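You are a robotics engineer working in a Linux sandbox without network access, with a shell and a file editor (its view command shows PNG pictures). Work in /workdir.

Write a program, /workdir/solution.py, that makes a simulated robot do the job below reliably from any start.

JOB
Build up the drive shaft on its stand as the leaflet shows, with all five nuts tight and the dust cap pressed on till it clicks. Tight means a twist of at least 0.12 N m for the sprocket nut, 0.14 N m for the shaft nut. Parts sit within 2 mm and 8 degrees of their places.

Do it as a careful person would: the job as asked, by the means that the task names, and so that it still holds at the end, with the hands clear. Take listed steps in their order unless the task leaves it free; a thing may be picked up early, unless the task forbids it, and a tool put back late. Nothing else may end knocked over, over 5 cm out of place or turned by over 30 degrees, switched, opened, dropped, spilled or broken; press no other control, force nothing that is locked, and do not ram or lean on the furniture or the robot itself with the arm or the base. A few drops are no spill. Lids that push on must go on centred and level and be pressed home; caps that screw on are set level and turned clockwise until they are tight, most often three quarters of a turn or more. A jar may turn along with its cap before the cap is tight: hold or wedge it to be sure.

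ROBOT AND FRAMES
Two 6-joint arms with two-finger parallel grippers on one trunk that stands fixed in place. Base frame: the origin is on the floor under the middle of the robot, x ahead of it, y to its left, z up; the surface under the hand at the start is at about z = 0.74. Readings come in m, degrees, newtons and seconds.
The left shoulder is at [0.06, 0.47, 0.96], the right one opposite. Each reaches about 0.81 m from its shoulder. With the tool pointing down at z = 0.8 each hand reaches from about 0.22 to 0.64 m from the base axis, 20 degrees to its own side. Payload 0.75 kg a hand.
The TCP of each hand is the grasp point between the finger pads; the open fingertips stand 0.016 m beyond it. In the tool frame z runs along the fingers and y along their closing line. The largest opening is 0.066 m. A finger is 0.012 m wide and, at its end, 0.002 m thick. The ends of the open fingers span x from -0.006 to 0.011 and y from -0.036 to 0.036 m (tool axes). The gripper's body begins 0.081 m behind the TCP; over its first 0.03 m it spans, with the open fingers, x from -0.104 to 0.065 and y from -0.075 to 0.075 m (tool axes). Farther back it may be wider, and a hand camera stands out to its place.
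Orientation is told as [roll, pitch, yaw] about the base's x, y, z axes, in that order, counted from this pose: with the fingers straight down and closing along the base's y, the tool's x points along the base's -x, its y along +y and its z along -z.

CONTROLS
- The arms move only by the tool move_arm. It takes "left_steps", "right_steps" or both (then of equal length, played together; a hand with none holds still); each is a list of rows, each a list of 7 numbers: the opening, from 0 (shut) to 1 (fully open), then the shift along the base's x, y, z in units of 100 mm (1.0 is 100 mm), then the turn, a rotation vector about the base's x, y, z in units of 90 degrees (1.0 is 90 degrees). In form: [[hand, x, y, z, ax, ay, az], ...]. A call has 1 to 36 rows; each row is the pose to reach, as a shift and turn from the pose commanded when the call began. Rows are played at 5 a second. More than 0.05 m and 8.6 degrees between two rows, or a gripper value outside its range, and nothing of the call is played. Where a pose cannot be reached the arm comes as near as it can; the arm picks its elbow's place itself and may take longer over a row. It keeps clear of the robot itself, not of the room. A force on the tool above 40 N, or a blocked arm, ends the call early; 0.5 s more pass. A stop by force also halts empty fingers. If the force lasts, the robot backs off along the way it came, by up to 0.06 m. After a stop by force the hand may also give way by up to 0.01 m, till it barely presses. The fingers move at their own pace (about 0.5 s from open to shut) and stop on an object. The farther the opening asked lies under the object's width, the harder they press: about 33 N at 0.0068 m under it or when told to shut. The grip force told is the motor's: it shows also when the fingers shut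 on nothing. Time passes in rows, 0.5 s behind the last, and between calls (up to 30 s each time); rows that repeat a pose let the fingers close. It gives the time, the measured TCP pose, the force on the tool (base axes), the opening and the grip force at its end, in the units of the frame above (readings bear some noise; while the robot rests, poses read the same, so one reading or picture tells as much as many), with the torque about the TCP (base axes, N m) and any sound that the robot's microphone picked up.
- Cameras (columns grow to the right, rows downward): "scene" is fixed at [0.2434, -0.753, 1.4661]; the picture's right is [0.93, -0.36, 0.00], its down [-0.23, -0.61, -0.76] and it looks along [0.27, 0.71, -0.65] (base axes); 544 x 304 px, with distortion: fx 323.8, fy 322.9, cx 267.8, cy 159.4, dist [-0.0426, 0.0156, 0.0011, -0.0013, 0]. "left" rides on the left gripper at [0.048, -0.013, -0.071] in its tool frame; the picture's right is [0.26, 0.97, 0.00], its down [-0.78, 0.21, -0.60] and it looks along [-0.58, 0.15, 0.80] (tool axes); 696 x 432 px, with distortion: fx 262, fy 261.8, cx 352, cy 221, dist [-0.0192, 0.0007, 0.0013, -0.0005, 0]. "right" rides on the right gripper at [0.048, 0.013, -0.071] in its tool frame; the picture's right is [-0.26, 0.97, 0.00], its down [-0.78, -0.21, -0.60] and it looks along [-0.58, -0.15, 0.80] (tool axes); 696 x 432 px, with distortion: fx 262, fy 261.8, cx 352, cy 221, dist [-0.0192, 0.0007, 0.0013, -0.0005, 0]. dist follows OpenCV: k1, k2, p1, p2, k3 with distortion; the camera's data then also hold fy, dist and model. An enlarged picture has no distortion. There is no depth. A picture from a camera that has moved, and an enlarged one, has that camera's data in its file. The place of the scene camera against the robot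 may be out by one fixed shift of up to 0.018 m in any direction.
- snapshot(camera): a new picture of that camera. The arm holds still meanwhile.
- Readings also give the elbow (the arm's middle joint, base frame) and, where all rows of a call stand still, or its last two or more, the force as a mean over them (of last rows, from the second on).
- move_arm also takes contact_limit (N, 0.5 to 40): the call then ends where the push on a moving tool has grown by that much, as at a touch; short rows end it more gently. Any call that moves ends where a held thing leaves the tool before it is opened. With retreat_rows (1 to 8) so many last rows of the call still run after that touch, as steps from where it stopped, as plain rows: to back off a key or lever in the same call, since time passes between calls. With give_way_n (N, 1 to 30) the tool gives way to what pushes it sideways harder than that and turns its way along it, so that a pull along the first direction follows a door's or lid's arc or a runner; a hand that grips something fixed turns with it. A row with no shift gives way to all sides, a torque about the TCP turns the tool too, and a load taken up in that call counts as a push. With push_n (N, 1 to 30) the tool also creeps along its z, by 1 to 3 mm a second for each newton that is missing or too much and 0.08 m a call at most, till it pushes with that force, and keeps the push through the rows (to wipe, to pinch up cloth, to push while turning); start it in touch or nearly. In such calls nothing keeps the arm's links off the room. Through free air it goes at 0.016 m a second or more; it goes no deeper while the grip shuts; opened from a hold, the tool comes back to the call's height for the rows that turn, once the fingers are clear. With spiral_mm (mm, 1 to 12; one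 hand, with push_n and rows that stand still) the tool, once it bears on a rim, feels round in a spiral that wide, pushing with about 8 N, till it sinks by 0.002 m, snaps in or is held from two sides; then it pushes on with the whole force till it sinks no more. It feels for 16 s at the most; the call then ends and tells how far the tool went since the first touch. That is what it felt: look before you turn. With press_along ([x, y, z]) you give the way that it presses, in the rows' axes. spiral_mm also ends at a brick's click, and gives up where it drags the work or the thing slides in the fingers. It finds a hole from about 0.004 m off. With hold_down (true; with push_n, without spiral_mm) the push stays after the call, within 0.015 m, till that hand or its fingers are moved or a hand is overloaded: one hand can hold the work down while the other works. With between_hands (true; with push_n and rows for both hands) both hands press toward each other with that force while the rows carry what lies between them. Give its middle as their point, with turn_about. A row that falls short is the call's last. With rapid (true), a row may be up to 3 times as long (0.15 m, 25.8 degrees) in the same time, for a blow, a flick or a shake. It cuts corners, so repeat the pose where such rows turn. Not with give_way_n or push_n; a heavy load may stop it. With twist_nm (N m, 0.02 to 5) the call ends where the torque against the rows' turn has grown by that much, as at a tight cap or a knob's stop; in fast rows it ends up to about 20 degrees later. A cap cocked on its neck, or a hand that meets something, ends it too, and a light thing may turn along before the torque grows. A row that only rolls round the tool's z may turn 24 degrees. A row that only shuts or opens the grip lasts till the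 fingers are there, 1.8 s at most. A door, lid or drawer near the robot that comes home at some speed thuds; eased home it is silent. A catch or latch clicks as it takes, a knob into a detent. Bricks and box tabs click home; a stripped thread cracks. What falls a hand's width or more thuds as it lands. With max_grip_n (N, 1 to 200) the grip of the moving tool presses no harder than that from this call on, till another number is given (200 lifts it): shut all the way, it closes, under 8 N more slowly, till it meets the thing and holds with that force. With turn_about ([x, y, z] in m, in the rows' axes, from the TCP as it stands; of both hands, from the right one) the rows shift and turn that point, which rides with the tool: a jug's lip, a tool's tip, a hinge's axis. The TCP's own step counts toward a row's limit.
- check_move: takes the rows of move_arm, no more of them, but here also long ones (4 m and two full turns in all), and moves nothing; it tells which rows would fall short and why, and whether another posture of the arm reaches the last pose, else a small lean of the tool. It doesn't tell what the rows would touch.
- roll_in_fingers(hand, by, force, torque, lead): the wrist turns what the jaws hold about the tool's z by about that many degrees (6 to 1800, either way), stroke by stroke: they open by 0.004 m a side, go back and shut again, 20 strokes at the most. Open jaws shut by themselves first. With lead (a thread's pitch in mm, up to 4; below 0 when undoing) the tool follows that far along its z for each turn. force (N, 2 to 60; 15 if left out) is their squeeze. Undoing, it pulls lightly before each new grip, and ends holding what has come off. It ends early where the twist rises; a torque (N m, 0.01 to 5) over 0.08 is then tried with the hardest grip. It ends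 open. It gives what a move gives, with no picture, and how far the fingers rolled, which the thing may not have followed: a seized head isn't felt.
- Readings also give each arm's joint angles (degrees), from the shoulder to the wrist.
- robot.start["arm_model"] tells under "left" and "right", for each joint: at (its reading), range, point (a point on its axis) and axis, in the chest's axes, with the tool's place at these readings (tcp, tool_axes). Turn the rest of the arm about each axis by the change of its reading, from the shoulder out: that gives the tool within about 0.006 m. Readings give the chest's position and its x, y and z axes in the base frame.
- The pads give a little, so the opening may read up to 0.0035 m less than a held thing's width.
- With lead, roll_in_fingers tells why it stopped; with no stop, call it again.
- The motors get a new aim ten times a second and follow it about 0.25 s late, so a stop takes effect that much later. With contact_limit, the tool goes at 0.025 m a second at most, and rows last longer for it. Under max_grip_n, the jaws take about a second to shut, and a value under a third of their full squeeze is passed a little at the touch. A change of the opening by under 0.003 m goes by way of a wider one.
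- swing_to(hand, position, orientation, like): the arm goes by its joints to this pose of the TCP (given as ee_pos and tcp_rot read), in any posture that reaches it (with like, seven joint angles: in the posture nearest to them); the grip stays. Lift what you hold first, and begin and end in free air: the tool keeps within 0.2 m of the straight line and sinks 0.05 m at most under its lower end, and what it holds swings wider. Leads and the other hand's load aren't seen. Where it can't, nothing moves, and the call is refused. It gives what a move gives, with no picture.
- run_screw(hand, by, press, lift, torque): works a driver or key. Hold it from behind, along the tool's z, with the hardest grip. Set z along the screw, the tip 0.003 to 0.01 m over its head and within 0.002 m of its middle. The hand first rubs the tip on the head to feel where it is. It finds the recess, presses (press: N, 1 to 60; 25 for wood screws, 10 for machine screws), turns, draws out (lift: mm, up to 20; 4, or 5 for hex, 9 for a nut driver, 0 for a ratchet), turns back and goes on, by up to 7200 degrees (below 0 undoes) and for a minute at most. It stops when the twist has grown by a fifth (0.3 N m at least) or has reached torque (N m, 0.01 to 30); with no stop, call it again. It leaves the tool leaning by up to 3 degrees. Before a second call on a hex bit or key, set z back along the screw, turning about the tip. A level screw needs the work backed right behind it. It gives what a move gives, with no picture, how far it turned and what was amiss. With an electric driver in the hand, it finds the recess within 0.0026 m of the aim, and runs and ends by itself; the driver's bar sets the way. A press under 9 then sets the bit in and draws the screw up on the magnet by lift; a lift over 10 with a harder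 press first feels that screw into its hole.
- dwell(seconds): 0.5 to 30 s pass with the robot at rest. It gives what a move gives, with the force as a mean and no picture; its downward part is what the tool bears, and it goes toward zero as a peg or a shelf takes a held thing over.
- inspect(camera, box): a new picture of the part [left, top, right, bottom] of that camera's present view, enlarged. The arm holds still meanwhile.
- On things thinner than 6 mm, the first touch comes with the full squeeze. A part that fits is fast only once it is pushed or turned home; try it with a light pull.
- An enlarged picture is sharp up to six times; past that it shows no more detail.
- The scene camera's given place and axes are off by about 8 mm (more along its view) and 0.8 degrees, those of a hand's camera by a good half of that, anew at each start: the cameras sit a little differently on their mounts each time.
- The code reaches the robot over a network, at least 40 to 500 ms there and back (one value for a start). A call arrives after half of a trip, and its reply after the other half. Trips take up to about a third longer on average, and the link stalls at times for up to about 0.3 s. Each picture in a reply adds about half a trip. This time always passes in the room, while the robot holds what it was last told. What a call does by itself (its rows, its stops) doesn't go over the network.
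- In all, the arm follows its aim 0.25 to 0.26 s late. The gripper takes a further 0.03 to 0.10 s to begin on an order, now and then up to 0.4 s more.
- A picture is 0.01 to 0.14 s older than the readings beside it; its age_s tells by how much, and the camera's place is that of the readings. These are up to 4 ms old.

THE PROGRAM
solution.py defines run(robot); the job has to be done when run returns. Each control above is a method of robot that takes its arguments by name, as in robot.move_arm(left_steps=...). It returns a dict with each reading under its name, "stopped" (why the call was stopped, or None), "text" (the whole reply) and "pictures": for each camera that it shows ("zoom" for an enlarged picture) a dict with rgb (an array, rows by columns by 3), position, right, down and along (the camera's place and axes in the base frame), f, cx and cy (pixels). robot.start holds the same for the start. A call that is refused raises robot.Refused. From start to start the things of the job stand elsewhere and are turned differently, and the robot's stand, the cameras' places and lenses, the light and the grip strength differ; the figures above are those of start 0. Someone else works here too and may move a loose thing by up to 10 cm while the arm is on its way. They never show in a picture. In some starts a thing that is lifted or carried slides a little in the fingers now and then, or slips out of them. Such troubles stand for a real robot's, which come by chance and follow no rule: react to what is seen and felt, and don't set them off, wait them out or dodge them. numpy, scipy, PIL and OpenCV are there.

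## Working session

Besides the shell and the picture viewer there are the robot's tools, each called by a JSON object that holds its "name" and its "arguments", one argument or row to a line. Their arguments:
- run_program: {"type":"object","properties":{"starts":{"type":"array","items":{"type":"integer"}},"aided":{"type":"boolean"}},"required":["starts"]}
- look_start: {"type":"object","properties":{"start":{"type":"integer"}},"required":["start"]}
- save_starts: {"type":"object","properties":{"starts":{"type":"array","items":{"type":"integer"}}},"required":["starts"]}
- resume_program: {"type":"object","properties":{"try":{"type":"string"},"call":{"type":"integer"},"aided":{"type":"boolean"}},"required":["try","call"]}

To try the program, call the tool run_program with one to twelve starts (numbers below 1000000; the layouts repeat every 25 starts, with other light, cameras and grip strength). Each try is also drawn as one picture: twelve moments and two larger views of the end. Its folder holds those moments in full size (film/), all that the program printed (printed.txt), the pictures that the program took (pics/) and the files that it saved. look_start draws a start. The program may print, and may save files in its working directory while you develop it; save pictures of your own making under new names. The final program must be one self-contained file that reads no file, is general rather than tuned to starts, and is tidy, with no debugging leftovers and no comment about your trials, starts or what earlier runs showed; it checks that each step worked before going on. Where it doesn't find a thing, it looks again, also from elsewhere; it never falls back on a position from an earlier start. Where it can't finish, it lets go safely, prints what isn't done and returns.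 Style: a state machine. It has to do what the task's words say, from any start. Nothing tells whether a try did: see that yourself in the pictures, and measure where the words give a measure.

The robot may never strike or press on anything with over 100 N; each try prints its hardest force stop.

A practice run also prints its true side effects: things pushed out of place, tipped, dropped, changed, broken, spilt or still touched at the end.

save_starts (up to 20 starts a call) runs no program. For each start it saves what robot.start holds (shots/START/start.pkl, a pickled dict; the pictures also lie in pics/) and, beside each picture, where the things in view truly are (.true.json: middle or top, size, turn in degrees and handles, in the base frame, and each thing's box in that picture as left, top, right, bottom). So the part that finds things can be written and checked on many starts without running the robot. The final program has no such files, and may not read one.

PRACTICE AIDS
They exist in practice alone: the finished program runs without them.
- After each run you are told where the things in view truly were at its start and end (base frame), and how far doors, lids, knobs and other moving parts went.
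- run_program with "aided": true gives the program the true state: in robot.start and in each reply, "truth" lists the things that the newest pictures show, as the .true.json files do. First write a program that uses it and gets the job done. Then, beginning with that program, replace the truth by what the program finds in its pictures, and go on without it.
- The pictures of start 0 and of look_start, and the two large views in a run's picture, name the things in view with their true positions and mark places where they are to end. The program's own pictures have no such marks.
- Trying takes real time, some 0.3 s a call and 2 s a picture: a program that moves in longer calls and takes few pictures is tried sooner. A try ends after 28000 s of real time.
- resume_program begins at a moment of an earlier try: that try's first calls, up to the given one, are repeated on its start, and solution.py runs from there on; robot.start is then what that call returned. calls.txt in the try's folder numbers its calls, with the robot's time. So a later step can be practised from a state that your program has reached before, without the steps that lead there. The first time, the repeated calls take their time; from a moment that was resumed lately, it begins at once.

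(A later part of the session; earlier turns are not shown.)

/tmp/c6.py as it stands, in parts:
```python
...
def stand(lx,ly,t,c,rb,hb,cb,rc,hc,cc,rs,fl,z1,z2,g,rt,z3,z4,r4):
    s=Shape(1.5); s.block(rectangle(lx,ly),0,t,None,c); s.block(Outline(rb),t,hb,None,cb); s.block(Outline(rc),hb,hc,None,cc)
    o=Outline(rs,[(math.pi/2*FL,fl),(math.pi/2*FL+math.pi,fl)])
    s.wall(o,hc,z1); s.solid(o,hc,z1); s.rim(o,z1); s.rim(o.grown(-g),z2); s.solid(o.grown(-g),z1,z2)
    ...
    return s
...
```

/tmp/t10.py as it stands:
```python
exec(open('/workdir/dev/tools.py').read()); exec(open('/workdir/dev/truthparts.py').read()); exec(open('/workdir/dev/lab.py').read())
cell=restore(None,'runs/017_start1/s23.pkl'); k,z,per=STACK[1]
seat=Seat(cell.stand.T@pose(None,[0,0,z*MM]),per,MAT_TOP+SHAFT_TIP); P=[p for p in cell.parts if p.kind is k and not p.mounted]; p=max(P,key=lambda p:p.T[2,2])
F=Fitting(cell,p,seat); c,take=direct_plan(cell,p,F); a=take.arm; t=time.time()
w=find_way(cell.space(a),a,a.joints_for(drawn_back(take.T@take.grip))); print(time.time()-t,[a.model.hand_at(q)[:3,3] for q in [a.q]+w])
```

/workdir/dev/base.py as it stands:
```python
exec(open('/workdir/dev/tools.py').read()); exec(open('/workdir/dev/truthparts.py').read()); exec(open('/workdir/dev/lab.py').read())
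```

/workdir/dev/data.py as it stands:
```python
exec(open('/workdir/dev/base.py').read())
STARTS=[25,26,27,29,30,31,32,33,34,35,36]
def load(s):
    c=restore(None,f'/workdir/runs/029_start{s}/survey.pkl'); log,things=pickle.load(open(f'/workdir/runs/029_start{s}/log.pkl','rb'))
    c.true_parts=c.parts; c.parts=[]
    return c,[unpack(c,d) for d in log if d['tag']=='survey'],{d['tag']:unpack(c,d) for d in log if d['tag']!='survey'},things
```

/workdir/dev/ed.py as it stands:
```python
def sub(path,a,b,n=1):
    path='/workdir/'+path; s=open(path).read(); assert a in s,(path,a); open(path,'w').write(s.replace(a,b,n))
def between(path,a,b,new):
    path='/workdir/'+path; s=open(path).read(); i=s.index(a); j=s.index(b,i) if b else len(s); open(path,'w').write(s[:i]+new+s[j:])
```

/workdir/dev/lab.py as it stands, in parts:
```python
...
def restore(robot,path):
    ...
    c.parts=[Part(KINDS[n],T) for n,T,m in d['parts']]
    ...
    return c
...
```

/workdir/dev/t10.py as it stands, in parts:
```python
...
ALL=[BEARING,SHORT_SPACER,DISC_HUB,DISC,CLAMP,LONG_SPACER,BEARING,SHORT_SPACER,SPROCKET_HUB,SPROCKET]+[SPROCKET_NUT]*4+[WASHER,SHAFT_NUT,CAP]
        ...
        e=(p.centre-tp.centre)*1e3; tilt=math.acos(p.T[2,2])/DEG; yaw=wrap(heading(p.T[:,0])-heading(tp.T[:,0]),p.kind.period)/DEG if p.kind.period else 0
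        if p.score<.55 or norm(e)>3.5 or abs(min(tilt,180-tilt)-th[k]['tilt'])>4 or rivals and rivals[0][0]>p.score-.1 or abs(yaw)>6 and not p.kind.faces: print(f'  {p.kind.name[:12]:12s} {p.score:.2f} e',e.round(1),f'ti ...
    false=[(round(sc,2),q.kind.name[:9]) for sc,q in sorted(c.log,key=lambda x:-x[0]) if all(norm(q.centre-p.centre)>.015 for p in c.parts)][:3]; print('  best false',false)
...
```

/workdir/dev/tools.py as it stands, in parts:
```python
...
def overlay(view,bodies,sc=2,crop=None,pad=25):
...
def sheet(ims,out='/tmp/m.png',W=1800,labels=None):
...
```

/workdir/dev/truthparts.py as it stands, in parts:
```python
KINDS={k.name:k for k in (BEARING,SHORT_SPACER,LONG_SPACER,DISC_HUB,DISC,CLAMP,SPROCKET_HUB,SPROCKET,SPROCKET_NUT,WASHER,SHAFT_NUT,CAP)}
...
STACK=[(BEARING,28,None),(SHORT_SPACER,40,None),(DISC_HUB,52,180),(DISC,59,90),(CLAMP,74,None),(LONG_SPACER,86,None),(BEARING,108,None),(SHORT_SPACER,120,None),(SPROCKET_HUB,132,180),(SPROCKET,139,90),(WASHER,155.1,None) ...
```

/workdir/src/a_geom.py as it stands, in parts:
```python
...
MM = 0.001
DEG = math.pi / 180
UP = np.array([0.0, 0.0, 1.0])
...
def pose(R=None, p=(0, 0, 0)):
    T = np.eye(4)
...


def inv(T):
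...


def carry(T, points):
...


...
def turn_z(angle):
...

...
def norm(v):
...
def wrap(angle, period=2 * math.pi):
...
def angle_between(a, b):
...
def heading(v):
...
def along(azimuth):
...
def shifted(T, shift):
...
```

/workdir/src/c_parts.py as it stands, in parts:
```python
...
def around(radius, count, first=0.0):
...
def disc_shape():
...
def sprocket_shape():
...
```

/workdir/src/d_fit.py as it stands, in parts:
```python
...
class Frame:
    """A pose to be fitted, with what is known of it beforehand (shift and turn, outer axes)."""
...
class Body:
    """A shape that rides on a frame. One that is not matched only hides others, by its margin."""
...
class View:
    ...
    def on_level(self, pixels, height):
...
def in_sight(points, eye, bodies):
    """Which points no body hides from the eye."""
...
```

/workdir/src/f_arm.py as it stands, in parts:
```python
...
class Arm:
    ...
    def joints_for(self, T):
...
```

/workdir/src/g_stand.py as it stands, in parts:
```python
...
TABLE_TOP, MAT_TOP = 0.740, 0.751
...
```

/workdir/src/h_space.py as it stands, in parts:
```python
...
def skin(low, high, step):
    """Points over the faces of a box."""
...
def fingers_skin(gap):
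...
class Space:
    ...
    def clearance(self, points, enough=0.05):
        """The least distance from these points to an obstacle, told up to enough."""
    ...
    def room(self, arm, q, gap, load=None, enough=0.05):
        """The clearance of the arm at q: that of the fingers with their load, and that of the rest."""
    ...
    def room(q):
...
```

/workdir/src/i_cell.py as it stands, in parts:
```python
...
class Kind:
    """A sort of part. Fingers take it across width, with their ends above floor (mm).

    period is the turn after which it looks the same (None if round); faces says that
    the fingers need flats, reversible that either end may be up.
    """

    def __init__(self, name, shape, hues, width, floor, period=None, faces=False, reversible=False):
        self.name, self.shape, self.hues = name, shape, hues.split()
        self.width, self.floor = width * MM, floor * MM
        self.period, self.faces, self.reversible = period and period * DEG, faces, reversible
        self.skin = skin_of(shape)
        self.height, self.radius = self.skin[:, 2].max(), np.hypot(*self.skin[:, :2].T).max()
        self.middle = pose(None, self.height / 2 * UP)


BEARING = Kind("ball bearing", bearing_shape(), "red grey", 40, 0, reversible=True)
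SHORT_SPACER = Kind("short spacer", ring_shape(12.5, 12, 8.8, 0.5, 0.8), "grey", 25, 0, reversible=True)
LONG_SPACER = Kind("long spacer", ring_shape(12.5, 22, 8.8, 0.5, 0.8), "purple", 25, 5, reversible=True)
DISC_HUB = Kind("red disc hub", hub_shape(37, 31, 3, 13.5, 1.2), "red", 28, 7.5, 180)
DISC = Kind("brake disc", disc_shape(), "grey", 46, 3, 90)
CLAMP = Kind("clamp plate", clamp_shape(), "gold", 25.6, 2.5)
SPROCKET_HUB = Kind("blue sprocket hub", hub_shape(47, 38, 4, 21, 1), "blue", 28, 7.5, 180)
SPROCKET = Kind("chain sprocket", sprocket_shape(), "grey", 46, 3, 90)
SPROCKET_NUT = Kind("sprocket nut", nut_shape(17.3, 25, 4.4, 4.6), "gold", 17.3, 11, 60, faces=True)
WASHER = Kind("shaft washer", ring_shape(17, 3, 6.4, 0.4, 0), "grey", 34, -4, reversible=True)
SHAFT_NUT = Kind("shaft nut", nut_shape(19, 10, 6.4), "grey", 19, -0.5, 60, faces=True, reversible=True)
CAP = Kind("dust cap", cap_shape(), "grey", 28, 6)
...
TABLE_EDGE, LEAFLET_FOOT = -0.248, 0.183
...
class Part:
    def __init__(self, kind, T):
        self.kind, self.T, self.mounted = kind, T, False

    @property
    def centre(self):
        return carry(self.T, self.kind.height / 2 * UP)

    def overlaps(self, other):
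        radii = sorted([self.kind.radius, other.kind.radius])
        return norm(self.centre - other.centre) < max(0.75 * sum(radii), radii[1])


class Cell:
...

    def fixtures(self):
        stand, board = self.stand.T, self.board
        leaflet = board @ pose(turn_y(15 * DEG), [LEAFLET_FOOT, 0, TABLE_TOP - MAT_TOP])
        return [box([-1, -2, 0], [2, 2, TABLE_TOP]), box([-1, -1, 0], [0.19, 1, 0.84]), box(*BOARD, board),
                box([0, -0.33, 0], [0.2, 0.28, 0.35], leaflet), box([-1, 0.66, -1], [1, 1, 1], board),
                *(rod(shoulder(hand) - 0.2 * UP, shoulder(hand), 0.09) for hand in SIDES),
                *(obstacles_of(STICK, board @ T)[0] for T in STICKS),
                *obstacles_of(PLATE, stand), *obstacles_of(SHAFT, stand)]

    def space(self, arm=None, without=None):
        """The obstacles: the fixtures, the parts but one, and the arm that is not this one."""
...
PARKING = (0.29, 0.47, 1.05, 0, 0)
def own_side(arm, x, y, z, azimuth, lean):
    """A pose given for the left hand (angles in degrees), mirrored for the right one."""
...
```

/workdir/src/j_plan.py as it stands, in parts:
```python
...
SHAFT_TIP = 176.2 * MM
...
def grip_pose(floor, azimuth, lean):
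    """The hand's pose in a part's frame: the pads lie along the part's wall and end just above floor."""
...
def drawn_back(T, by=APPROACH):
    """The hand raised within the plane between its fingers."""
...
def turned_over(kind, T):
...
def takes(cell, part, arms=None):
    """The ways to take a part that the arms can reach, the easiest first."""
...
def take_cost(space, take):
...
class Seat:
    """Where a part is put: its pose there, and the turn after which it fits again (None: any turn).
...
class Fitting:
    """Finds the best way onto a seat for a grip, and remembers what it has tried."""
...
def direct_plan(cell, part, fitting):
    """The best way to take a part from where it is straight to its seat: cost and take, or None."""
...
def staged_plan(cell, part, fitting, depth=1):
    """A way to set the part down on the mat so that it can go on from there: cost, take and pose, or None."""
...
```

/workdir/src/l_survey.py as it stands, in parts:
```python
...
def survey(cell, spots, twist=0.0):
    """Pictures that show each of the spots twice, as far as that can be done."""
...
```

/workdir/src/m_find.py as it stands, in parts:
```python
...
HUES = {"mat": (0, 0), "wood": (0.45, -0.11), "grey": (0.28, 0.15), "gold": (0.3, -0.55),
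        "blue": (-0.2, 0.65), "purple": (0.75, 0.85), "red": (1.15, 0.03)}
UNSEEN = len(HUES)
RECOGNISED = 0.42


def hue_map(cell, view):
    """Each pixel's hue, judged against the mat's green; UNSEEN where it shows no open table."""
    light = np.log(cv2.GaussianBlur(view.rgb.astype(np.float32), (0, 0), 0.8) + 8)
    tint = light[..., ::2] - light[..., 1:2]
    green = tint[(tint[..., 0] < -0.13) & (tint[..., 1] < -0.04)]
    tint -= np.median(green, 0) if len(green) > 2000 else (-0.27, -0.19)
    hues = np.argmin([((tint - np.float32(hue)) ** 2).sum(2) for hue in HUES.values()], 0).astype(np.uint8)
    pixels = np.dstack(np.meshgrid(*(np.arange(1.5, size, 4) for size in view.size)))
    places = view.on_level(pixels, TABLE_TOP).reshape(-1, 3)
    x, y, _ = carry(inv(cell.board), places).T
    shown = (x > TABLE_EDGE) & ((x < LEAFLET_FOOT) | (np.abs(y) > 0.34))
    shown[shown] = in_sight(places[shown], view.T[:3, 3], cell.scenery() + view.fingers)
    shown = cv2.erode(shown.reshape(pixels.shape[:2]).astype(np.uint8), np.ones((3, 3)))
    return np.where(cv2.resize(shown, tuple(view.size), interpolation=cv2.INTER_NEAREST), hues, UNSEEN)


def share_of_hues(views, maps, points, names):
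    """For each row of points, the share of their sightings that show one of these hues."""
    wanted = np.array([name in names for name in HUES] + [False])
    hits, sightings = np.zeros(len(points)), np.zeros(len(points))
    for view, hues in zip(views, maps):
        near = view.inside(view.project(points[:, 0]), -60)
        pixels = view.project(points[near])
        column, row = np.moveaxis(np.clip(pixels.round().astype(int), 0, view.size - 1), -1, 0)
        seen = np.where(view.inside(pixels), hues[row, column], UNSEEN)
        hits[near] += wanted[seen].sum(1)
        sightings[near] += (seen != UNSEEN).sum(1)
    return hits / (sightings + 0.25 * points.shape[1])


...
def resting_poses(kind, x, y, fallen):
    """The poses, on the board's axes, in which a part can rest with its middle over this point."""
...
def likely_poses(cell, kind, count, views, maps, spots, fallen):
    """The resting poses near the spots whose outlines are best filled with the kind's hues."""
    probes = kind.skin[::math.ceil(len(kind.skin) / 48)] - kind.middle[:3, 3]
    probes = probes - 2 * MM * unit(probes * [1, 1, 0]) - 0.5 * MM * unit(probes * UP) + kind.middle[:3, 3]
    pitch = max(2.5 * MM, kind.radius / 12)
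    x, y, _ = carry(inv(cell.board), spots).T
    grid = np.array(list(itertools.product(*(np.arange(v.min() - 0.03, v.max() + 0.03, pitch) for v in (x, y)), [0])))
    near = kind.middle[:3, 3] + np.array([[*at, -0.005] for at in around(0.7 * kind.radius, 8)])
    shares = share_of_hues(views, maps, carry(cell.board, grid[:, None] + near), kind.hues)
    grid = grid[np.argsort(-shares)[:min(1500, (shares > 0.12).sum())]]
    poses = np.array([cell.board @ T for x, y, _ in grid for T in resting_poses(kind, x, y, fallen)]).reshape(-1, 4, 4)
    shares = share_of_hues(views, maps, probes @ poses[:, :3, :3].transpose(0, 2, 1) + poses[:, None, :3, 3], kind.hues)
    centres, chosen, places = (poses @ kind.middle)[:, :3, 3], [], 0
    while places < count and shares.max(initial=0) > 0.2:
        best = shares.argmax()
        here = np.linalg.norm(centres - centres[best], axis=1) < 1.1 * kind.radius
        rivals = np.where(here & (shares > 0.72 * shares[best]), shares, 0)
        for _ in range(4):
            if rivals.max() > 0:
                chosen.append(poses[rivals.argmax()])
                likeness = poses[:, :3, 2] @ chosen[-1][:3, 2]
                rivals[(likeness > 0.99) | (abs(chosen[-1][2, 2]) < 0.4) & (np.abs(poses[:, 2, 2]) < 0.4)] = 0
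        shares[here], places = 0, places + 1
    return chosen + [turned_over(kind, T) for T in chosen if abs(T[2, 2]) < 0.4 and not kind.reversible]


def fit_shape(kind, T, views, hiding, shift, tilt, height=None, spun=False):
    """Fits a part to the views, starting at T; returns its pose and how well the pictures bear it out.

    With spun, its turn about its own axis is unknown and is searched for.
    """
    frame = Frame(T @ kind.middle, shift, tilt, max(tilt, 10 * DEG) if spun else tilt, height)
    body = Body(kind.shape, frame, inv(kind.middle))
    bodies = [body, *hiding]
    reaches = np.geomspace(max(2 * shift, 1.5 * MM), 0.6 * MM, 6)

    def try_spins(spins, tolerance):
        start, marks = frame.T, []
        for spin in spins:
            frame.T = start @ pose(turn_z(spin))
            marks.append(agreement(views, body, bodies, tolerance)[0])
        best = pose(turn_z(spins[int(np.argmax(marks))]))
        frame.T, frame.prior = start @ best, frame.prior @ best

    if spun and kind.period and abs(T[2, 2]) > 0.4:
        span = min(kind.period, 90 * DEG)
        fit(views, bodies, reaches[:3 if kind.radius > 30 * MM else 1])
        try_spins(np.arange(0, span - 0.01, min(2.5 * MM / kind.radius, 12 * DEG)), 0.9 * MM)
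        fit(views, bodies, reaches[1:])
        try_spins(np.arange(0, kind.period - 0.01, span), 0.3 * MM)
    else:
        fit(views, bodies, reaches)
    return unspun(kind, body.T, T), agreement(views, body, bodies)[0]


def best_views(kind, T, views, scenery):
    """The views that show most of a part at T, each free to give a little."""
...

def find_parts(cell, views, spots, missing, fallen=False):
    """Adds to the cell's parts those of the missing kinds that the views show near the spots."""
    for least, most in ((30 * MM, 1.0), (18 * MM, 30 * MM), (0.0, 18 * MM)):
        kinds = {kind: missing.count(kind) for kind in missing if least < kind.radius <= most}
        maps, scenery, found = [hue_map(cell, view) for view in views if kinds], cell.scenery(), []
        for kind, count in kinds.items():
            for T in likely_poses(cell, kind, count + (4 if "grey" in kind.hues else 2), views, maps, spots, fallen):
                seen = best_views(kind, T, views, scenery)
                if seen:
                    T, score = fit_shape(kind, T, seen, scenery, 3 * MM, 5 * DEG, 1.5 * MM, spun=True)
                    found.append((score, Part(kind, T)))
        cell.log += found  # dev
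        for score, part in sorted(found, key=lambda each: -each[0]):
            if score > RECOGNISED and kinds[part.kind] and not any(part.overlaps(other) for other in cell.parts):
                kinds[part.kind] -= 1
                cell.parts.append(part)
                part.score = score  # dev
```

```bash
cd /workdir; python3 - <<'E'
exec(open('/workdir/dev/ed.py').read())
between('src/m_find.py','def hue_map','def share_of_hues','''def hues_of(view):
    """Each pixel's hue, judged against the mat's green."""
    light = np.log(cv2.GaussianBlur(view.rgb.astype(np.float32), (0, 0), 0.8) + 8)
    tint = light[..., ::2] - light[..., 1:2]
    green = tint[(tint[..., 0] < -0.13) & (tint[..., 1] < -0.04)]
    tint -= np.median(green, 0) if len(green) > 2000 else (-0.27, -0.19)
    return np.argmin([((tint - np.float32(hue)) ** 2).sum(2) for hue in HUES.values()], 0).astype(np.uint8)


def unexplained(cell, view, hues):
    """The hues, but UNSEEN on known things, and where grey may be the floor or the leaflet."""
    def enlarged(mask):
        mask = cv2.dilate(mask.reshape(pixels.shape[:2]).astype(np.uint8), np.ones((3, 3)))
        return cv2.resize(mask, tuple(view.size), interpolation=cv2.INTER_NEAREST) > 0

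    pixels = np.dstack(np.meshgrid(*(np.arange(1.5, size, 4) for size in view.size)))
    places = view.on_level(pixels, TABLE_TOP).reshape(-1, 3)
    x, y, _ = carry(inv(cell.board), places).T
    beyond = enlarged((x < TABLE_EDGE) | (x > LEAFLET_FOOT) & (np.abs(y) < 0.34))
    known = enlarged(~in_sight(places, view.T[:3, 3], cell.scenery() + view.fingers))
    return np.where(known | beyond & (hues == list(HUES).index("grey")), UNSEEN, hues)


''')
sub('src/m_find.py','''    return hits / (sightings + 0.25 * points.shape[1])''','''    return hits / (sightings + 0.4 * points.shape[1])''')
between('src/m_find.py','    probes = kind.skin[','    pitch =','''    probes = np.array([place[:3, 3] + [*at, rise * half] for place, (radius, _, _, half) in kind.shape.hulls
                       if radius > 5 * MM and half > MM for at in around(max(radius - kind.inset, 0.7 * radius), 12)
                       for rise in ((0.9,) if kind.hues == ["grey"] or kind is BEARING else (-0.7, 0.9))])
''')
sub('src/m_find.py','max(radius - kind.inset, 0.7 * radius)','radius - (5.5 if kind is BEARING else 2) * MM')
sub('src/m_find.py','''    near = kind.middle''','''    grid = grid[(grid[:, 0] > TABLE_EDGE) & ((grid[:, 0] < LEAFLET_FOOT) | (np.abs(grid[:, 1]) > 0.28))]
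    near = kind.middle''')
sub('src/m_find.py','< 1.1 * kind.radius','< kind.shape.extent')
sub('src/m_find.py','''        span = min(kind.period, 90 * DEG)
''','')
sub('src/m_find.py','np.arange(0, span - 0.01, min(2.5 * MM / kind.radius, 12 * DEG))','np.arange(0, kind.alike - 0.01, min(1.5 * MM / kind.radius, 12 * DEG))')
sub('src/m_find.py','kind.period - 0.01, span)','kind.period - 0.01, kind.alike)')
between('src/m_find.py','def find_parts',None,'''def recognise(cell, views, hues, spots, kinds, fallen):
    """Adds to the cell's parts the best finds of these kinds (one for each entry); returns their kinds."""
    maps, scenery = [unexplained(cell, *each) for each in zip(views, hues)], cell.scenery()
    found, added = [], []
    for kind in dict.fromkeys(kinds):
        for T in likely_poses(cell, kind, kinds.count(kind) + 2, views, maps, spots, fallen):
            seen = best_views(kind, T, views, scenery)
            if seen:
                T, score = fit_shape(kind, T, seen, scenery, 2 * MM + kind.radius / 15, 5 * DEG, 1.5 * MM, spun=True)
                found.append((score, Part(kind, T)))
    cell.log += found  # dev
    for score, part in sorted(found, key=lambda each: -each[0]):
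        if score > RECOGNISED and added.count(part.kind) < kinds.count(part.kind) \\
                and not any(part.overlaps(other) for other in cell.parts):
            cell.parts.append(part)
            added.append(part.kind)
            part.score = score  # dev
    return added


def find_parts(cell, views, spots, fallen=False):
    """Searches the views for the parts whose places are not known, large ones first."""
    hues = [hues_of(view) for view in views]
    for least, most in ((30 * MM, 1.0), (18 * MM, 30 * MM), (0.0, 18 * MM)):
        while True:
            kinds = [kind for kind in cell.missing() if least < kind.radius <= most]
            if not kinds or not recognise(cell, views, hues, spots, kinds, fallen):
                break
''')
sub('src/i_cell.py','''    period is the turn after which it looks the same (None if round); faces says that
    the fingers need flats, reversible that either end may be up.''','''    period is the turn after which it is the same (None if round), alike the one after which it
    looks much the same; faces says that the fingers need flats, reversible that either end may be up.''')
sub('src/i_cell.py','period=None, faces','period=None, alike=None, faces')
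sub('src/i_cell.py','self.period, self.faces, self.reversible = period and period * DEG, faces, reversible','self.period, self.alike = period and period * DEG, alike and alike * DEG\n        self.faces, self.reversible = faces, reversible')
sub('src/i_cell.py','7.5, 180)','7.5, 180, 90)',2); sub('src/i_cell.py','disc_shape(), "grey", 46, 3, 90','disc_shape(), "grey", 46, 3, 90, 30'); sub('src/i_cell.py','sprocket_shape(), "grey", 46, 3, 90','sprocket_shape(), "grey", 46, 3, 90, 45')
sub('src/i_cell.py','60, faces','60, 60, faces',2); sub('src/i_cell.py','"red grey"','"red"')
sub('src/i_cell.py','''hues, width, floor''','hue, width, floor'); sub('src/i_cell.py','self.hues = name, shape, hues.split()','self.hue = name, shape, hue')
sub('src/m_find.py','kind.hues == ["grey"]','kind.hue == "grey"'); sub('src/m_find.py','kind.hues','kind.hue',2)
sub('src/m_find.py','''points, names):
    """For each row of points, the share of their sightings that show one of these hues."""
    wanted = np.array([name in names for name in HUES] + [False])''','''points, hue):
    """For each row of points, the share of their sightings that show this hue."""''')
sub('src/m_find.py','wanted[seen].sum(1)','(seen == list(HUES).index(hue)).sum(1)'); sub('src/m_find.py','share_of_hues','share_of_hue',5)
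sub('src/i_cell.py','''
BOARD =''','''
KIT = [BEARING, BEARING, SHORT_SPACER, SHORT_SPACER, LONG_SPACER, DISC_HUB, DISC, CLAMP, SPROCKET_HUB, SPROCKET,
       *[SPROCKET_NUT] * 4, WASHER, SHAFT_NUT, CAP]

BOARD =''')
sub('src/i_cell.py','''    def fixtures(self):''','''    def missing(self):
        """The kinds of the parts whose places are not known."""
        kinds = list(KIT)
        for part in self.parts:
            kinds.remove(part.kind)
        return kinds

    def fixtures(self):''')
sub('dev/t10.py',',ALL)',')'); sub('dev/t10.py','p.score<.55','p.score<.47')
E
export OMP_NUM_THREADS=1 OPENBLAS_NUM_THREADS=1; python3 dev/t10.py 25 26 27 29 30 31 > /tmp/o1 & python3 dev/t10.py 32 33 34 35 36 > /tmp/o2; wait; cat /tmp/o1 /tmp/o2
```

```text
start 25 17 parts 23 s 76 fits
  chain sprock 0.57 e [ 3.1 -1.2 -2. ] tilt 0/0 yaw 0 [(0.28, 'brake dis', 2), (0.27, 'brake dis', 1)]
  sprocket nut 0.52 e [ 3.4 -1.  -1. ] tilt 1/0 yaw -29 [(0.24, 'sprocket ', 89), (0.22, 'sprocket ', 85)]
  best false [(0.27, 'long spac'), (0.25, 'long spac'), (0.22, 'clamp pla')]
start 26 17 parts 21 s 73 fits
  short spacer 0.49 e [-0.1  1.   0.1] tilt 39/39 yaw 0 [(0.46, 'short spa', 52), (0.44, 'shaft nut', 54)]
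  best false [(0.26, 'sprocket '), (0.24, 'long spac'), (0.2, 'sprocket ')]
start 27 17 parts 21 s 62 fits
  best false [(0.24, 'sprocket '), (0.23, 'sprocket '), (0.17, 'shaft was')]
start 29 17 parts 22 s 74 fits
  clamp plate  0.48 e [ 3.4  2.2 -2.4] tilt 28/27 yaw 0 []
  best false [(0.21, 'sprocket '), (0.2, 'long spac'), (0.2, 'shaft was')]
start 30 17 parts 21 s 65 fits
  chain sprock 0.47 e [ 2.5 -0.5 -1.5] tilt 0/0 yaw 0 [(0.24, 'brake dis', 2)]
  sprocket nut 0.43 e [ 2.6  0.3 -0.8] tilt 90/91 yaw 28 [(0.4, 'sprocket ', 90), (0.16, 'sprocket ', 27)]
  best false [(0.28, 'long spac'), (0.17, 'clamp pla'), (0.15, 'sprocket ')]
start 31 17 parts 25 s 76 fits
  sprocket nut 0.59 e [ 2.1 -2.3 -1.6] tilt 0/0 yaw -30 [(0.14, 'sprocket ', 83), (0.13, 'sprocket ', 94)]
  best false [(0.23, 'sprocket '), (0.22, 'sprocket '), (0.18, 'shaft was')]
start 32 17 parts 23 s 68 fits
  best false [(0.31, 'long spac'), (0.3, 'long spac'), (0.27, 'long spac')]
start 33 17 parts 20 s 70 fits
  long spacer  0.60 e [ 1.1  1.3 -3.3] tilt 28/31 yaw 0 [(0.29, 'long spac', 104)]
  best false [(0.24, 'long spac'), (0.18, 'long spac'), (0.15, 'long spac')]
start 34 17 parts 20 s 63 fits
  best false [(0.39, 'long spac'), (0.2, 'sprocket '), (0.18, 'sprocket ')]
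start 35 17 parts 23 s 66 fits
  chain sprock 0.58 e [ 3.2 -1.4 -2.3] tilt 0/0 yaw -0 []
  sprocket nut 0.47 e [ 0.   0.1 -0.5] tilt 1/0 yaw 30 [(0.17, 'sprocket ', 84), (0.16, 'sprocket ', 95)]
  best false [(0.2, 'long spac'), (0.18, 'blue spro'), (0.12, 'sprocket ')]
start 36 17 parts 24 s 66 fits
  best false [(0.26, 'long spac'), (0.2, 'sprocket '), (0.19, 'sprocket ')]
```

```bash
cd /workdir; python3 - <<'E'
exec(open('/workdir/dev/ed.py').read())
sub('src/m_find.py','RECOGNISED = 0.42','RECOGNISED = 0.39')
sub('src/m_find.py','''                found.append((score, Part(kind, T)))''','''                found.append((score, Part(kind, levelled(cell, kind, T))))''')
sub('src/m_find.py','''def recognise(''','''def levelled(cell, kind, T):
    """A pose that is nearly flat on the mat or the table, made quite so."""
    x, y, _ = carry(inv(cell.board), (T @ kind.middle)[:3, 3])
    for rest in resting_poses(kind, x, y, False)[:1]:
        if rest[2, 2] == 1 and angle_between(T[:3, 2], UP) < 4 * DEG and abs((cell.board @ rest - T)[2, 3]) < 4 * MM:
            return pose(turn_z(heading(T[:, 0])), (cell.board @ rest)[:3, 3])
    return T


def refit(cell, part, view):
    """Fits a loose part to a close view of it; returns its pose and how well the view bears it out."""
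    kind, flat = part.kind, part.T[2, 2] > 0.9999
    starts = [part.T] + [turned_over(kind, part.T)] * (part.lying and not kind.reversible)
    starts += [shifted(part.T, 3 * MM * along(a * DEG)) for a in (0, 120, 240)]
    best = part.T, 0.0
    for k, T in enumerate(starts):
        if k < len(starts) - 3 or best[1] < 0.55:
            found = fit_shape(kind, T, [view], cell.scenery(without=part), 2.5 * MM,
                              (1.5 if flat else 4) * DEG, (0.6 if flat else 1.5) * MM, spun=True)
            best = max(best, found, key=lambda each: each[1])
    return best


def recognise(''')
sub('src/i_cell.py','''    def overlaps''','''    @property
    def lying(self):
        return bool(abs(self.T[2, 2]) < 0.4)

    def overlaps''')
E
cat > dev/t12.py <<'E'
exec(open('/workdir/dev/data.py').read())
import collections
D=collections.defaultdict(list); ims=[];labs=[]
for s in map(int,sys.argv[1:]):
    c,V,C,th=load(s); c.parts=[Part(KINDS[n],levelled(c,KINDS[n],T)) for n,T in pickle.load(open(f'/tmp/found{s}.pkl','rb'))]
    for k,v in C.items():
        tp=c.true_parts[k]; p=min(c.parts,key=lambda p:norm(p.centre-tp.centre)); T,sc=refit(c,p,v); e=((T@p.kind.middle)[:3,3]-tp.centre)*1e3
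        yaw=wrap(heading(T[:,0])-heading(tp.T[:,0])+30*DEG*p.kind.faces,p.kind.period)/DEG if p.kind.period and not p.lying else 0; dt=angle_between(T[:3,2],p.T[:3,2])/DEG
        if sc<.5 or norm(e)>3 or abs(yaw)>3 or dt>4: print(s,p.kind.name,round(sc,2),e,round(yaw),round(dt),th[k]['tilt']); ims.append(overlay(v,[Body(p.kind.shape,Frame(T))],1)[::2,::2]); labs.append(f'{s} {p.kind.name} {sc:.2f}')
        if sc>.4: D[p.kind.name].append([sc,*e,yaw,dt])
for n,L in D.items(): L=np.array(L); print(f'{n:18s}',len(L),'min',L[:,0].min().round(2),'mean',L.mean(0),'sd',L.std(0)[1:])
sheet(ims,W=1800,labels=labs)
E
OMP_NUM_THREADS=1 python3 dev/t12.py 25 26 27 29 30 31 32 33 34 35 36
```

```text
26 shaft nut 0.65 [ 0.44 -0.81  0.38] 9 2 43
29 short spacer 0.03 [-5.44 -2.42 -0.2 ] 0 1 0
30 ball bearing 0.04 [ 0.68 -0.87 -0.02] 0 0 0
30 chain sprocket 0.49 [ 0.47 -0.96  0.95] 0 0 0
31 sprocket nut 0.64 [ 2.16 -2.74  0.03] 0 0 0
33 chain sprocket 0.05 [-1.27  1.16 -0.05] 2 1 0
34 chain sprocket 0.48 [ 0.49 -0.07  0.61] 0 0 0
36 long spacer 0.02 [-2.91  2.8  -0.06] 0 1 0
red disc hub       9 min 0.5 mean [ 0.56 -0.3   0.69  1.16  0.11  0.12] sd [0.43 0.43 0.32 0.36 0.06]
ball bearing       21 min 0.59 mean [ 0.68 -0.42  0.36  1.4   0.    0.45] sd [0.41 0.8  0.46 0.   0.35]
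clamp plate        10 min 0.52 mean [ 0.58  0.38 -0.07  0.11  0.    1.04] sd [0.34 0.61 0.51 0.   0.46]
short spacer       20 min 0.63 mean [ 0.71 -0.18  0.38  1.06  0.    0.2 ] sd [0.52 0.47 0.36 0.   0.08]
long spacer        10 min 0.5 mean [ 0.66 -0.63  0.35  0.67  0.    1.17] sd [0.6  0.63 0.78 0.   1.19]
brake disc         11 min 0.6 mean [ 0.65 -0.48  1.13  1.41 -0.13  0.17] sd [0.46 0.41 0.31 0.5  0.11]
sprocket nut       42 min 0.54 mean [ 0.64  0.2   0.02 -0.25  0.19  0.35] sd [0.9  1.29 0.37 0.58 0.21]
chain sprocket     10 min 0.48 mean [ 0.54  0.54 -0.78  0.59 -0.08  0.15] sd [0.4  0.33 0.53 0.29 0.09]
shaft washer       11 min 0.56 mean [ 0.66  0.01 -0.02  0.65  0.    0.23] sd [0.38 0.29 0.2  0.   0.07]
blue sprocket hub  10 min 0.5 mean [ 0.54  0.05 -0.49  1.05 -0.07  0.16] sd [0.45 0.47 0.54 0.31 0.07]
shaft nut          10 min 0.63 mean [ 0.66  0.13 -0.16  0.22  0.8   0.93] sd [0.45 0.48 0.27 2.59 0.34]
dust cap           1 min 0.69 mean [ 0.69  0.33 -0.39  0.03  0.    1.02] sd [0. 0. 0. 0. 0.]
```

View /tmp/m.png

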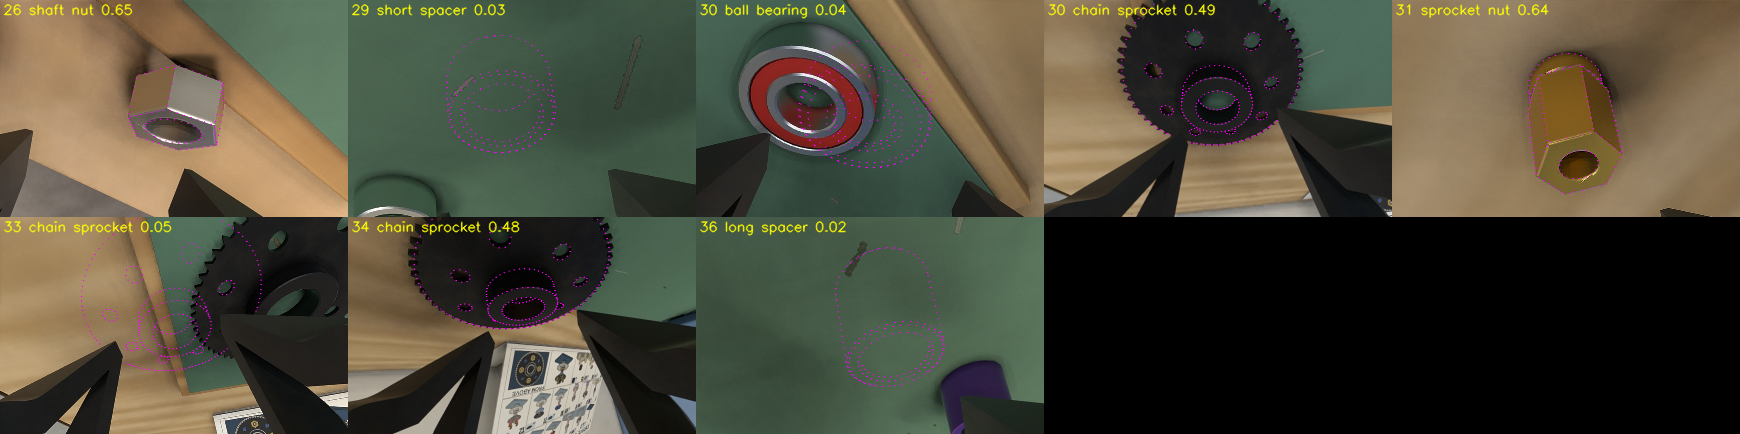

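```bash
cd /workdir; python3 - <<'E'
exec(open('/workdir/dev/ed.py').read())
sub('src/m_find.py','(0.6 if flat else 1.5)','(1.2 if flat else 2)')
E
cp /tmp/found*.pkl dev/; cat > dev/t9.py <<'E'
exec(open('/workdir/dev/data.py').read())
def found_cell(s):
    c=restore(None,f'/workdir/runs/029_start{s}/survey.pkl')
    c.parts=[Part(KINDS[n],levelled(c,KINDS[n],T)) for n,T in pickle.load(open(f'/workdir/dev/found{s}.pkl','rb'))]
    for a in c.arms.values(): a.held=None; a.q=a.joints_for(own_side(a,*PARKING))
    return c
if __name__=='__main__':
 for s in map(int,sys.argv[1:]):
  c=found_cell(s); print('start',s,c.stand.T[:3,3]); t0=time.time()
  steps=[(k,c.stand.T@pose(None,[0,0,z*MM]),per,SHAFT_TIP,45*(k is SHAFT_NUT)) for k,z,per in STACK]
  steps[10:10]=[(SPROCKET_NUT,c.stand.T@pose(None,np.r_[at,149]*MM),None,.154,45) for at in around(38,4)]
  for k,T,per,entry,tw in steps:
    P=[p for p in c.parts if p.kind is k and not p.mounted]
    p=P[0]; t=time.time(); seat=Seat(T,per,MAT_TOP+entry,tw*DEG); F=Fitting(c,p,seat); d=direct_plan(c,p,F); msg=''; was=f'{p.centre[:2]} tilt {math.acos(p.T[2,2])/DEG:.0f}'
    for n in range(2):
      if d is None or d[0]>4:
        st=staged_plan(c,p,F)
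        if st is None: msg+=' NO STAGING'; break
        if d and d[0]<st[0]+1: break
        msg+=f' staged({st[0]:.1f},{st[1].arm.hand},lean {st[1].lean/DEG:.0f},{st[2][:2,3].round(2)},up {st[2][2,2]:.0f}; direct {d and round(d[0],1)})'; p.T=st[2]; d=direct_plan(c,p,F)
    show=bool(msg) or d is None or d[0]>2.5
    if d:
        tk=d[1]; o=F.best(tk.arm,tk.grip,tk.width); H=o[1]@tk.grip; p.T=o[1]
        msg+=f' cost {d[0]:.1f} {tk.arm.hand} lean {tk.lean/DEG:.0f} facing {(heading(H[:,1])-math.pi/2)/DEG:.0f} short {o[2]*1e3:.0f}'
    else: p.T=T; msg+=' FAIL'
    p.mounted=True
    if k is SPROCKET_NUT: p.T=shifted(p.T,-.007*UP)
    if show: print(f'  {k.name[:14]:14s}{time.time()-t:4.1f}s',was,msg)
  print('  total',round(time.time()-t0))
E
export OMP_NUM_THREADS=1 OPENBLAS_NUM_THREADS=1; python3 dev/t9.py 25 26 27 29 30 31 > /tmp/o1 & python3 dev/t9.py 32 33 34 35 36 > /tmp/o2; wait; cat /tmp/o1 /tmp/o2
```

```text
start 25 [0.51 0.02 0.75]
  sprocket nut   5.4s [ 0.52 -0.24] tilt 0  NO STAGING FAIL
  sprocket nut   4.9s [ 0.29 -0.25] tilt 0  NO STAGING FAIL
  sprocket nut   0.3s [ 0.43 -0.39] tilt 0  cost 2.6 right lean 50 facing 40 short 0
  sprocket nut   0.4s [0.3  0.09] tilt 0  cost 2.6 right lean 45 facing -260 short 0
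  total 31
start 26 [0.5  0.11 0.75]
  short spacer   0.2s [0.64 0.25] tilt 39  cost 3.9 left lean -50 facing 70 short 0
  blue sprocket  3.7s [ 0.61 -0.05] tilt 0  staged(7.5,right,lean 35,[ 0.38 -0.19],up 1; direct None) cost 5.9 right lean -50 facing -110 short 0
  sprocket nut   0.1s [0.65 0.06] tilt 0  NO STAGING FAIL
  shaft nut      1.0s [ 0.29 -0.15] tilt 43  staged(1.9,right,lean 45,[ 0.38 -0.05],up 1; direct None) cost 0.4 left lean 30 facing -60 short 0
  total 47
start 27 [0.5  0.01 0.75]
  sprocket nut   6.7s [ 0.5 -0.3] tilt 0  NO STAGING FAIL
  sprocket nut   3.3s [ 0.32 -0.33] tilt 0  staged(1.4,right,lean 5,[0.36 0.03],up 1; direct None) cost 0.9 left lean 40 facing -60 short 0
  shaft nut      4.5s [ 0.59 -0.24] tilt 0  NO STAGING FAIL
  total 34
start 29 [ 0.5  -0.04  0.75]
  clamp plate    0.2s [ 0.64 -0.08] tilt 28  NO STAGING FAIL
  shaft nut      0.4s [ 0.28 -0.18] tilt 0  NO STAGING FAIL
  total 18
start 30 [0.5  0.01 0.75]
  red disc hub   0.1s [0.64 0.04] tilt 15  NO STAGING FAIL
  sprocket nut   0.3s [ 0.3  -0.02] tilt 0  cost 3.1 left lean 50 facing 10 short 3
  sprocket nut   4.6s [ 0.44 -0.22] tilt 0  NO STAGING FAIL
  sprocket nut   0.3s [ 0.35 -0.37] tilt 0  cost 2.9 right lean 50 facing 40 short 0
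  sprocket nut   0.0s [ 0.66 -0.07] tilt 90  NO STAGING FAIL
  shaft nut      3.5s [ 0.4  -0.28] tilt 0  NO STAGING FAIL
  total 25
start 31 [0.5  0.01 0.75]
  sprocket nut   4.5s [ 0.31 -0.31] tilt 0  NO STAGING FAIL
  sprocket nut   5.0s [ 0.37 -0.31] tilt 0  NO STAGING FAIL
  sprocket nut   0.3s [ 0.39 -0.39] tilt 0  cost 2.6 right lean 45 facing 30 short 0
  total 28
start 32 [0.55 0.06 0.75]
  long spacer    0.3s [0.71 0.24] tilt 87  cost 3.0 left lean -50 facing 90 short 0
  blue sprocket  8.7s [ 0.6  -0.09] tilt 0  NO STAGING FAIL
  sprocket nut   4.9s [ 0.5  -0.04] tilt 0  NO STAGING FAIL
  sprocket nut   4.4s [ 0.35 -0.21] tilt 0  NO STAGING FAIL
  total 35
start 33 [0.55 0.11 0.75]
  short spacer   1.2s [0.65 0.14] tilt 0  NO STAGING FAIL
  blue sprocket  3.9s [ 0.6  -0.05] tilt 0  NO STAGING FAIL
  chain sprocket 8.0s [ 0.56 -0.24] tilt 0  NO STAGING FAIL
  sprocket nut   1.3s [ 0.33 -0.01] tilt 0  staged(2.1,left,lean 0,[0.6  0.41],up 1; direct 4.4) cost 2.1 left lean 50 facing 20 short 0
  sprocket nut   4.0s [ 0.41 -0.21] tilt 0  NO STAGING FAIL
  total 39
start 34 [0.5  0.01 0.75]
  blue sprocket  0.2s [ 0.65 -0.07] tilt 11  NO STAGING FAIL
  sprocket nut   4.6s [ 0.41 -0.27] tilt 0  NO STAGING FAIL
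  sprocket nut   0.3s [ 0.41 -0.38] tilt 0  cost 2.9 right lean 45 facing 30 short 0
  total 26
start 35 [0.5  0.01 0.75]
  sprocket nut   5.4s [ 0.36 -0.1 ] tilt 0  NO STAGING FAIL
  sprocket nut   6.1s [ 0.41 -0.09] tilt 0  NO STAGING FAIL
  shaft nut      4.0s [ 0.41 -0.39] tilt 0  NO STAGING FAIL
  total 35
start 36 [0.51 0.01 0.75]
  red disc hub   2.3s [0.65 0.07] tilt 15  staged(7.0,left,lean -50,[0.39 0.21],up 1; direct None) cost 1.0 left lean 35 facing -60 short 0
  sprocket nut   4.4s [ 0.31 -0.23] tilt 0  NO STAGING FAIL
  sprocket nut   4.1s [ 0.43 -0.22] tilt 0  NO STAGING FAIL
  total 25
```

```bash
cd /workdir; cat > /tmp/a.py <<'E'
exec(open('/workdir/dev/t9.py').read().replace("__name__=='__main__'","0"))
for s in STARTS:
    c=found_cell(s); sp=c.space()
    for p in c.parts:
        tk=takes(c,p); ok=[]
        for t in tk[::max(1,len(tk)//120)]:
            if t.lean>=0 or p.lying:
                if take_cost(sp,t) is not None: ok.append(t)
            if len(ok)>4: break
        if len(ok)>4: continue
        ok=[t for t in tk if take_cost(sp,t) is not None]
        print(s,p.kind.name,(p.centre-c.stand.T[:3,3])[:2]*1e3,c.stand.T[:2,3],'tilt',round(math.acos(p.T[2,2])/DEG),'reach',len(tk),'ok',len(ok),sorted({(t.arm.hand[0],round(t.lean/DEG)) for t in ok}))
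        if len(ok)<3:
            R=[]
            for a,az,lean,lift in itertools.product(c.arms.values(),range(30,390,60 if p.kind.faces else 10),range(-85,90,5),(0,3,6) if p.kind.height>.02 else (0,)):
                H=p.T@grip_pose(p.kind.floor+lift*MM,az*DEG,lean*DEG); q=a.model.joints_for(H); q2=a.model.joints_for(drawn_back(H))
                if q is None or q2 is None or H[2,2]>-.3: continue
                tips=sp.clearance(carry(H,fingers_skin(p.kind.width+.011))); rest=min(sp.room(a,x,.04)[1] for x in (q,q2))
                R.append((min(tips*4,rest)*1e3,a.hand[0],az,lean,lift,round(tips*1e3,1),round(rest*1e3,1),(q/DEG).round().tolist()[2:],round(math.acos(-H[2,2])/DEG)))
            for r in sorted(R,reverse=True)[:3]: print('     ',r[1:])
E
OMP_NUM_THREADS=1 python3 /tmp/a.py
```

```text
25 clamp plate [134.3  142.97] [0.51 0.02] tilt 28 reach 12 ok 8 [('l', -50), ('l', 50)]
26 short spacer [137.6  137.22] [0.5  0.11] tilt 39 reach 14 ok 2 [('l', -50)]
      ('l', 150, -60, 0, 3.4, 21.1, [67.0, -30.0, 41.0, -149.0], 31)
      ('l', 150, -55, 0, 3.6, 13.1, [59.0, -25.0, 50.0, -154.0], 27)
      ('l', 330, 65, 0, 3.3, 12.6, [70.0, -35.0, 36.0, 36.0], 35)
26 sprocket nut [143.29 -50.87] [0.5  0.11] tilt 0 reach 6 ok 0 []
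      ('l', 330, 40, 6, 4.2, 15.4, [37.0, -18.0, 38.0, 35.0], 40)
      ('l', 330, 40, 3, 4.2, 12.4, [37.0, -18.0, 38.0, 35.0], 40)
      ('l', 330, 40, 0, 1.8, 9.4, [37.0, -18.0, 38.0, 36.0], 40)
26 shaft nut [-216.3  -260.64] [0.5  0.11] tilt 43 reach 68 ok 5 [('r', -40), ('r', -35), ('r', 40), ('r', 45), ('r', 50)]
29 clamp plate [137.04 -40.94] [ 0.5  -0.04] tilt 28 reach 0 ok 0 []
      ('r', 380, 65, 0, 1.3, 11.5, [52.0, -10.0, 26.0, 24.0], 39)
      ('r', 380, 60, 0, 1.3, 20.0, [44.0, -5.0, 36.0, 19.0], 34)
      ('r', 370, 65, 0, 1.3, 12.3, [44.0, -25.0, 36.0, 43.0], 37)
29 shaft nut [-222.86 -145.28] [ 0.5  -0.04] tilt 0 reach 118 ok 0 []
      ('r', 30, 10, 0, -1.8, -1.3, [125.0, -13.0, 21.0, 36.0], 10)
      ('r', 30, 15, 0, -1.7, -8.2, [129.0, -27.0, 16.0, 51.0], 15)
      ('r', 210, -5, 0, -2.4, -2.4, [123.0, -8.0, 26.0, -149.0], 5)
30 red disc hub [138.78  24.86] [0.5  0.01] tilt 15 reach 0 ok 0 []
      ('l', 120, -50, 6, 5.5, 27.0, [37.0, -12.0, 36.0, -172.0], 39)
      ('l', 290, 55, 6, 5.5, 18.9, [38.0, -32.0, 34.0, 32.0], 46)
      ('l', 300, 55, 6, 5.5, 18.3, [41.0, -15.0, 29.0, 10.0], 44)
30 sprocket nut [156.93 -88.16] [0.5  0.01] tilt 90 reach 0 ok 0 []
34 blue sprocket hub [143.51 -82.71] [0.5  0.01] tilt 11 reach 10 ok 0 []
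      ('r', 40, 45, 6, 5.5, 35.0, [38.0, 8.0, 40.0, -0.0], 36)
      ('r', 50, 45, 6, 5.5, 20.8, [36.0, 20.0, 43.0, -19.0], 37)
      ('r', 380, 50, 6, 5.2, 25.1, [40.0, -22.0, 40.0, 41.0], 39)
36 red disc hub [139.14  62.38] [0.51 0.01] tilt 15 reach 2 ok 1 [('l', -50)]
      ('l', 70, -45, 6, 5.5, 42.4, [33.0, 2.0, 47.0, 174.0], 32)
      ('l', 60, -45, 6, 5.5, 29.2, [34.0, -10.0, 46.0, -168.0], 34)
      ('l', 250, 55, 6, 5.5, 22.5, [49.0, 5.0, 28.0, -9.0], 42)
```

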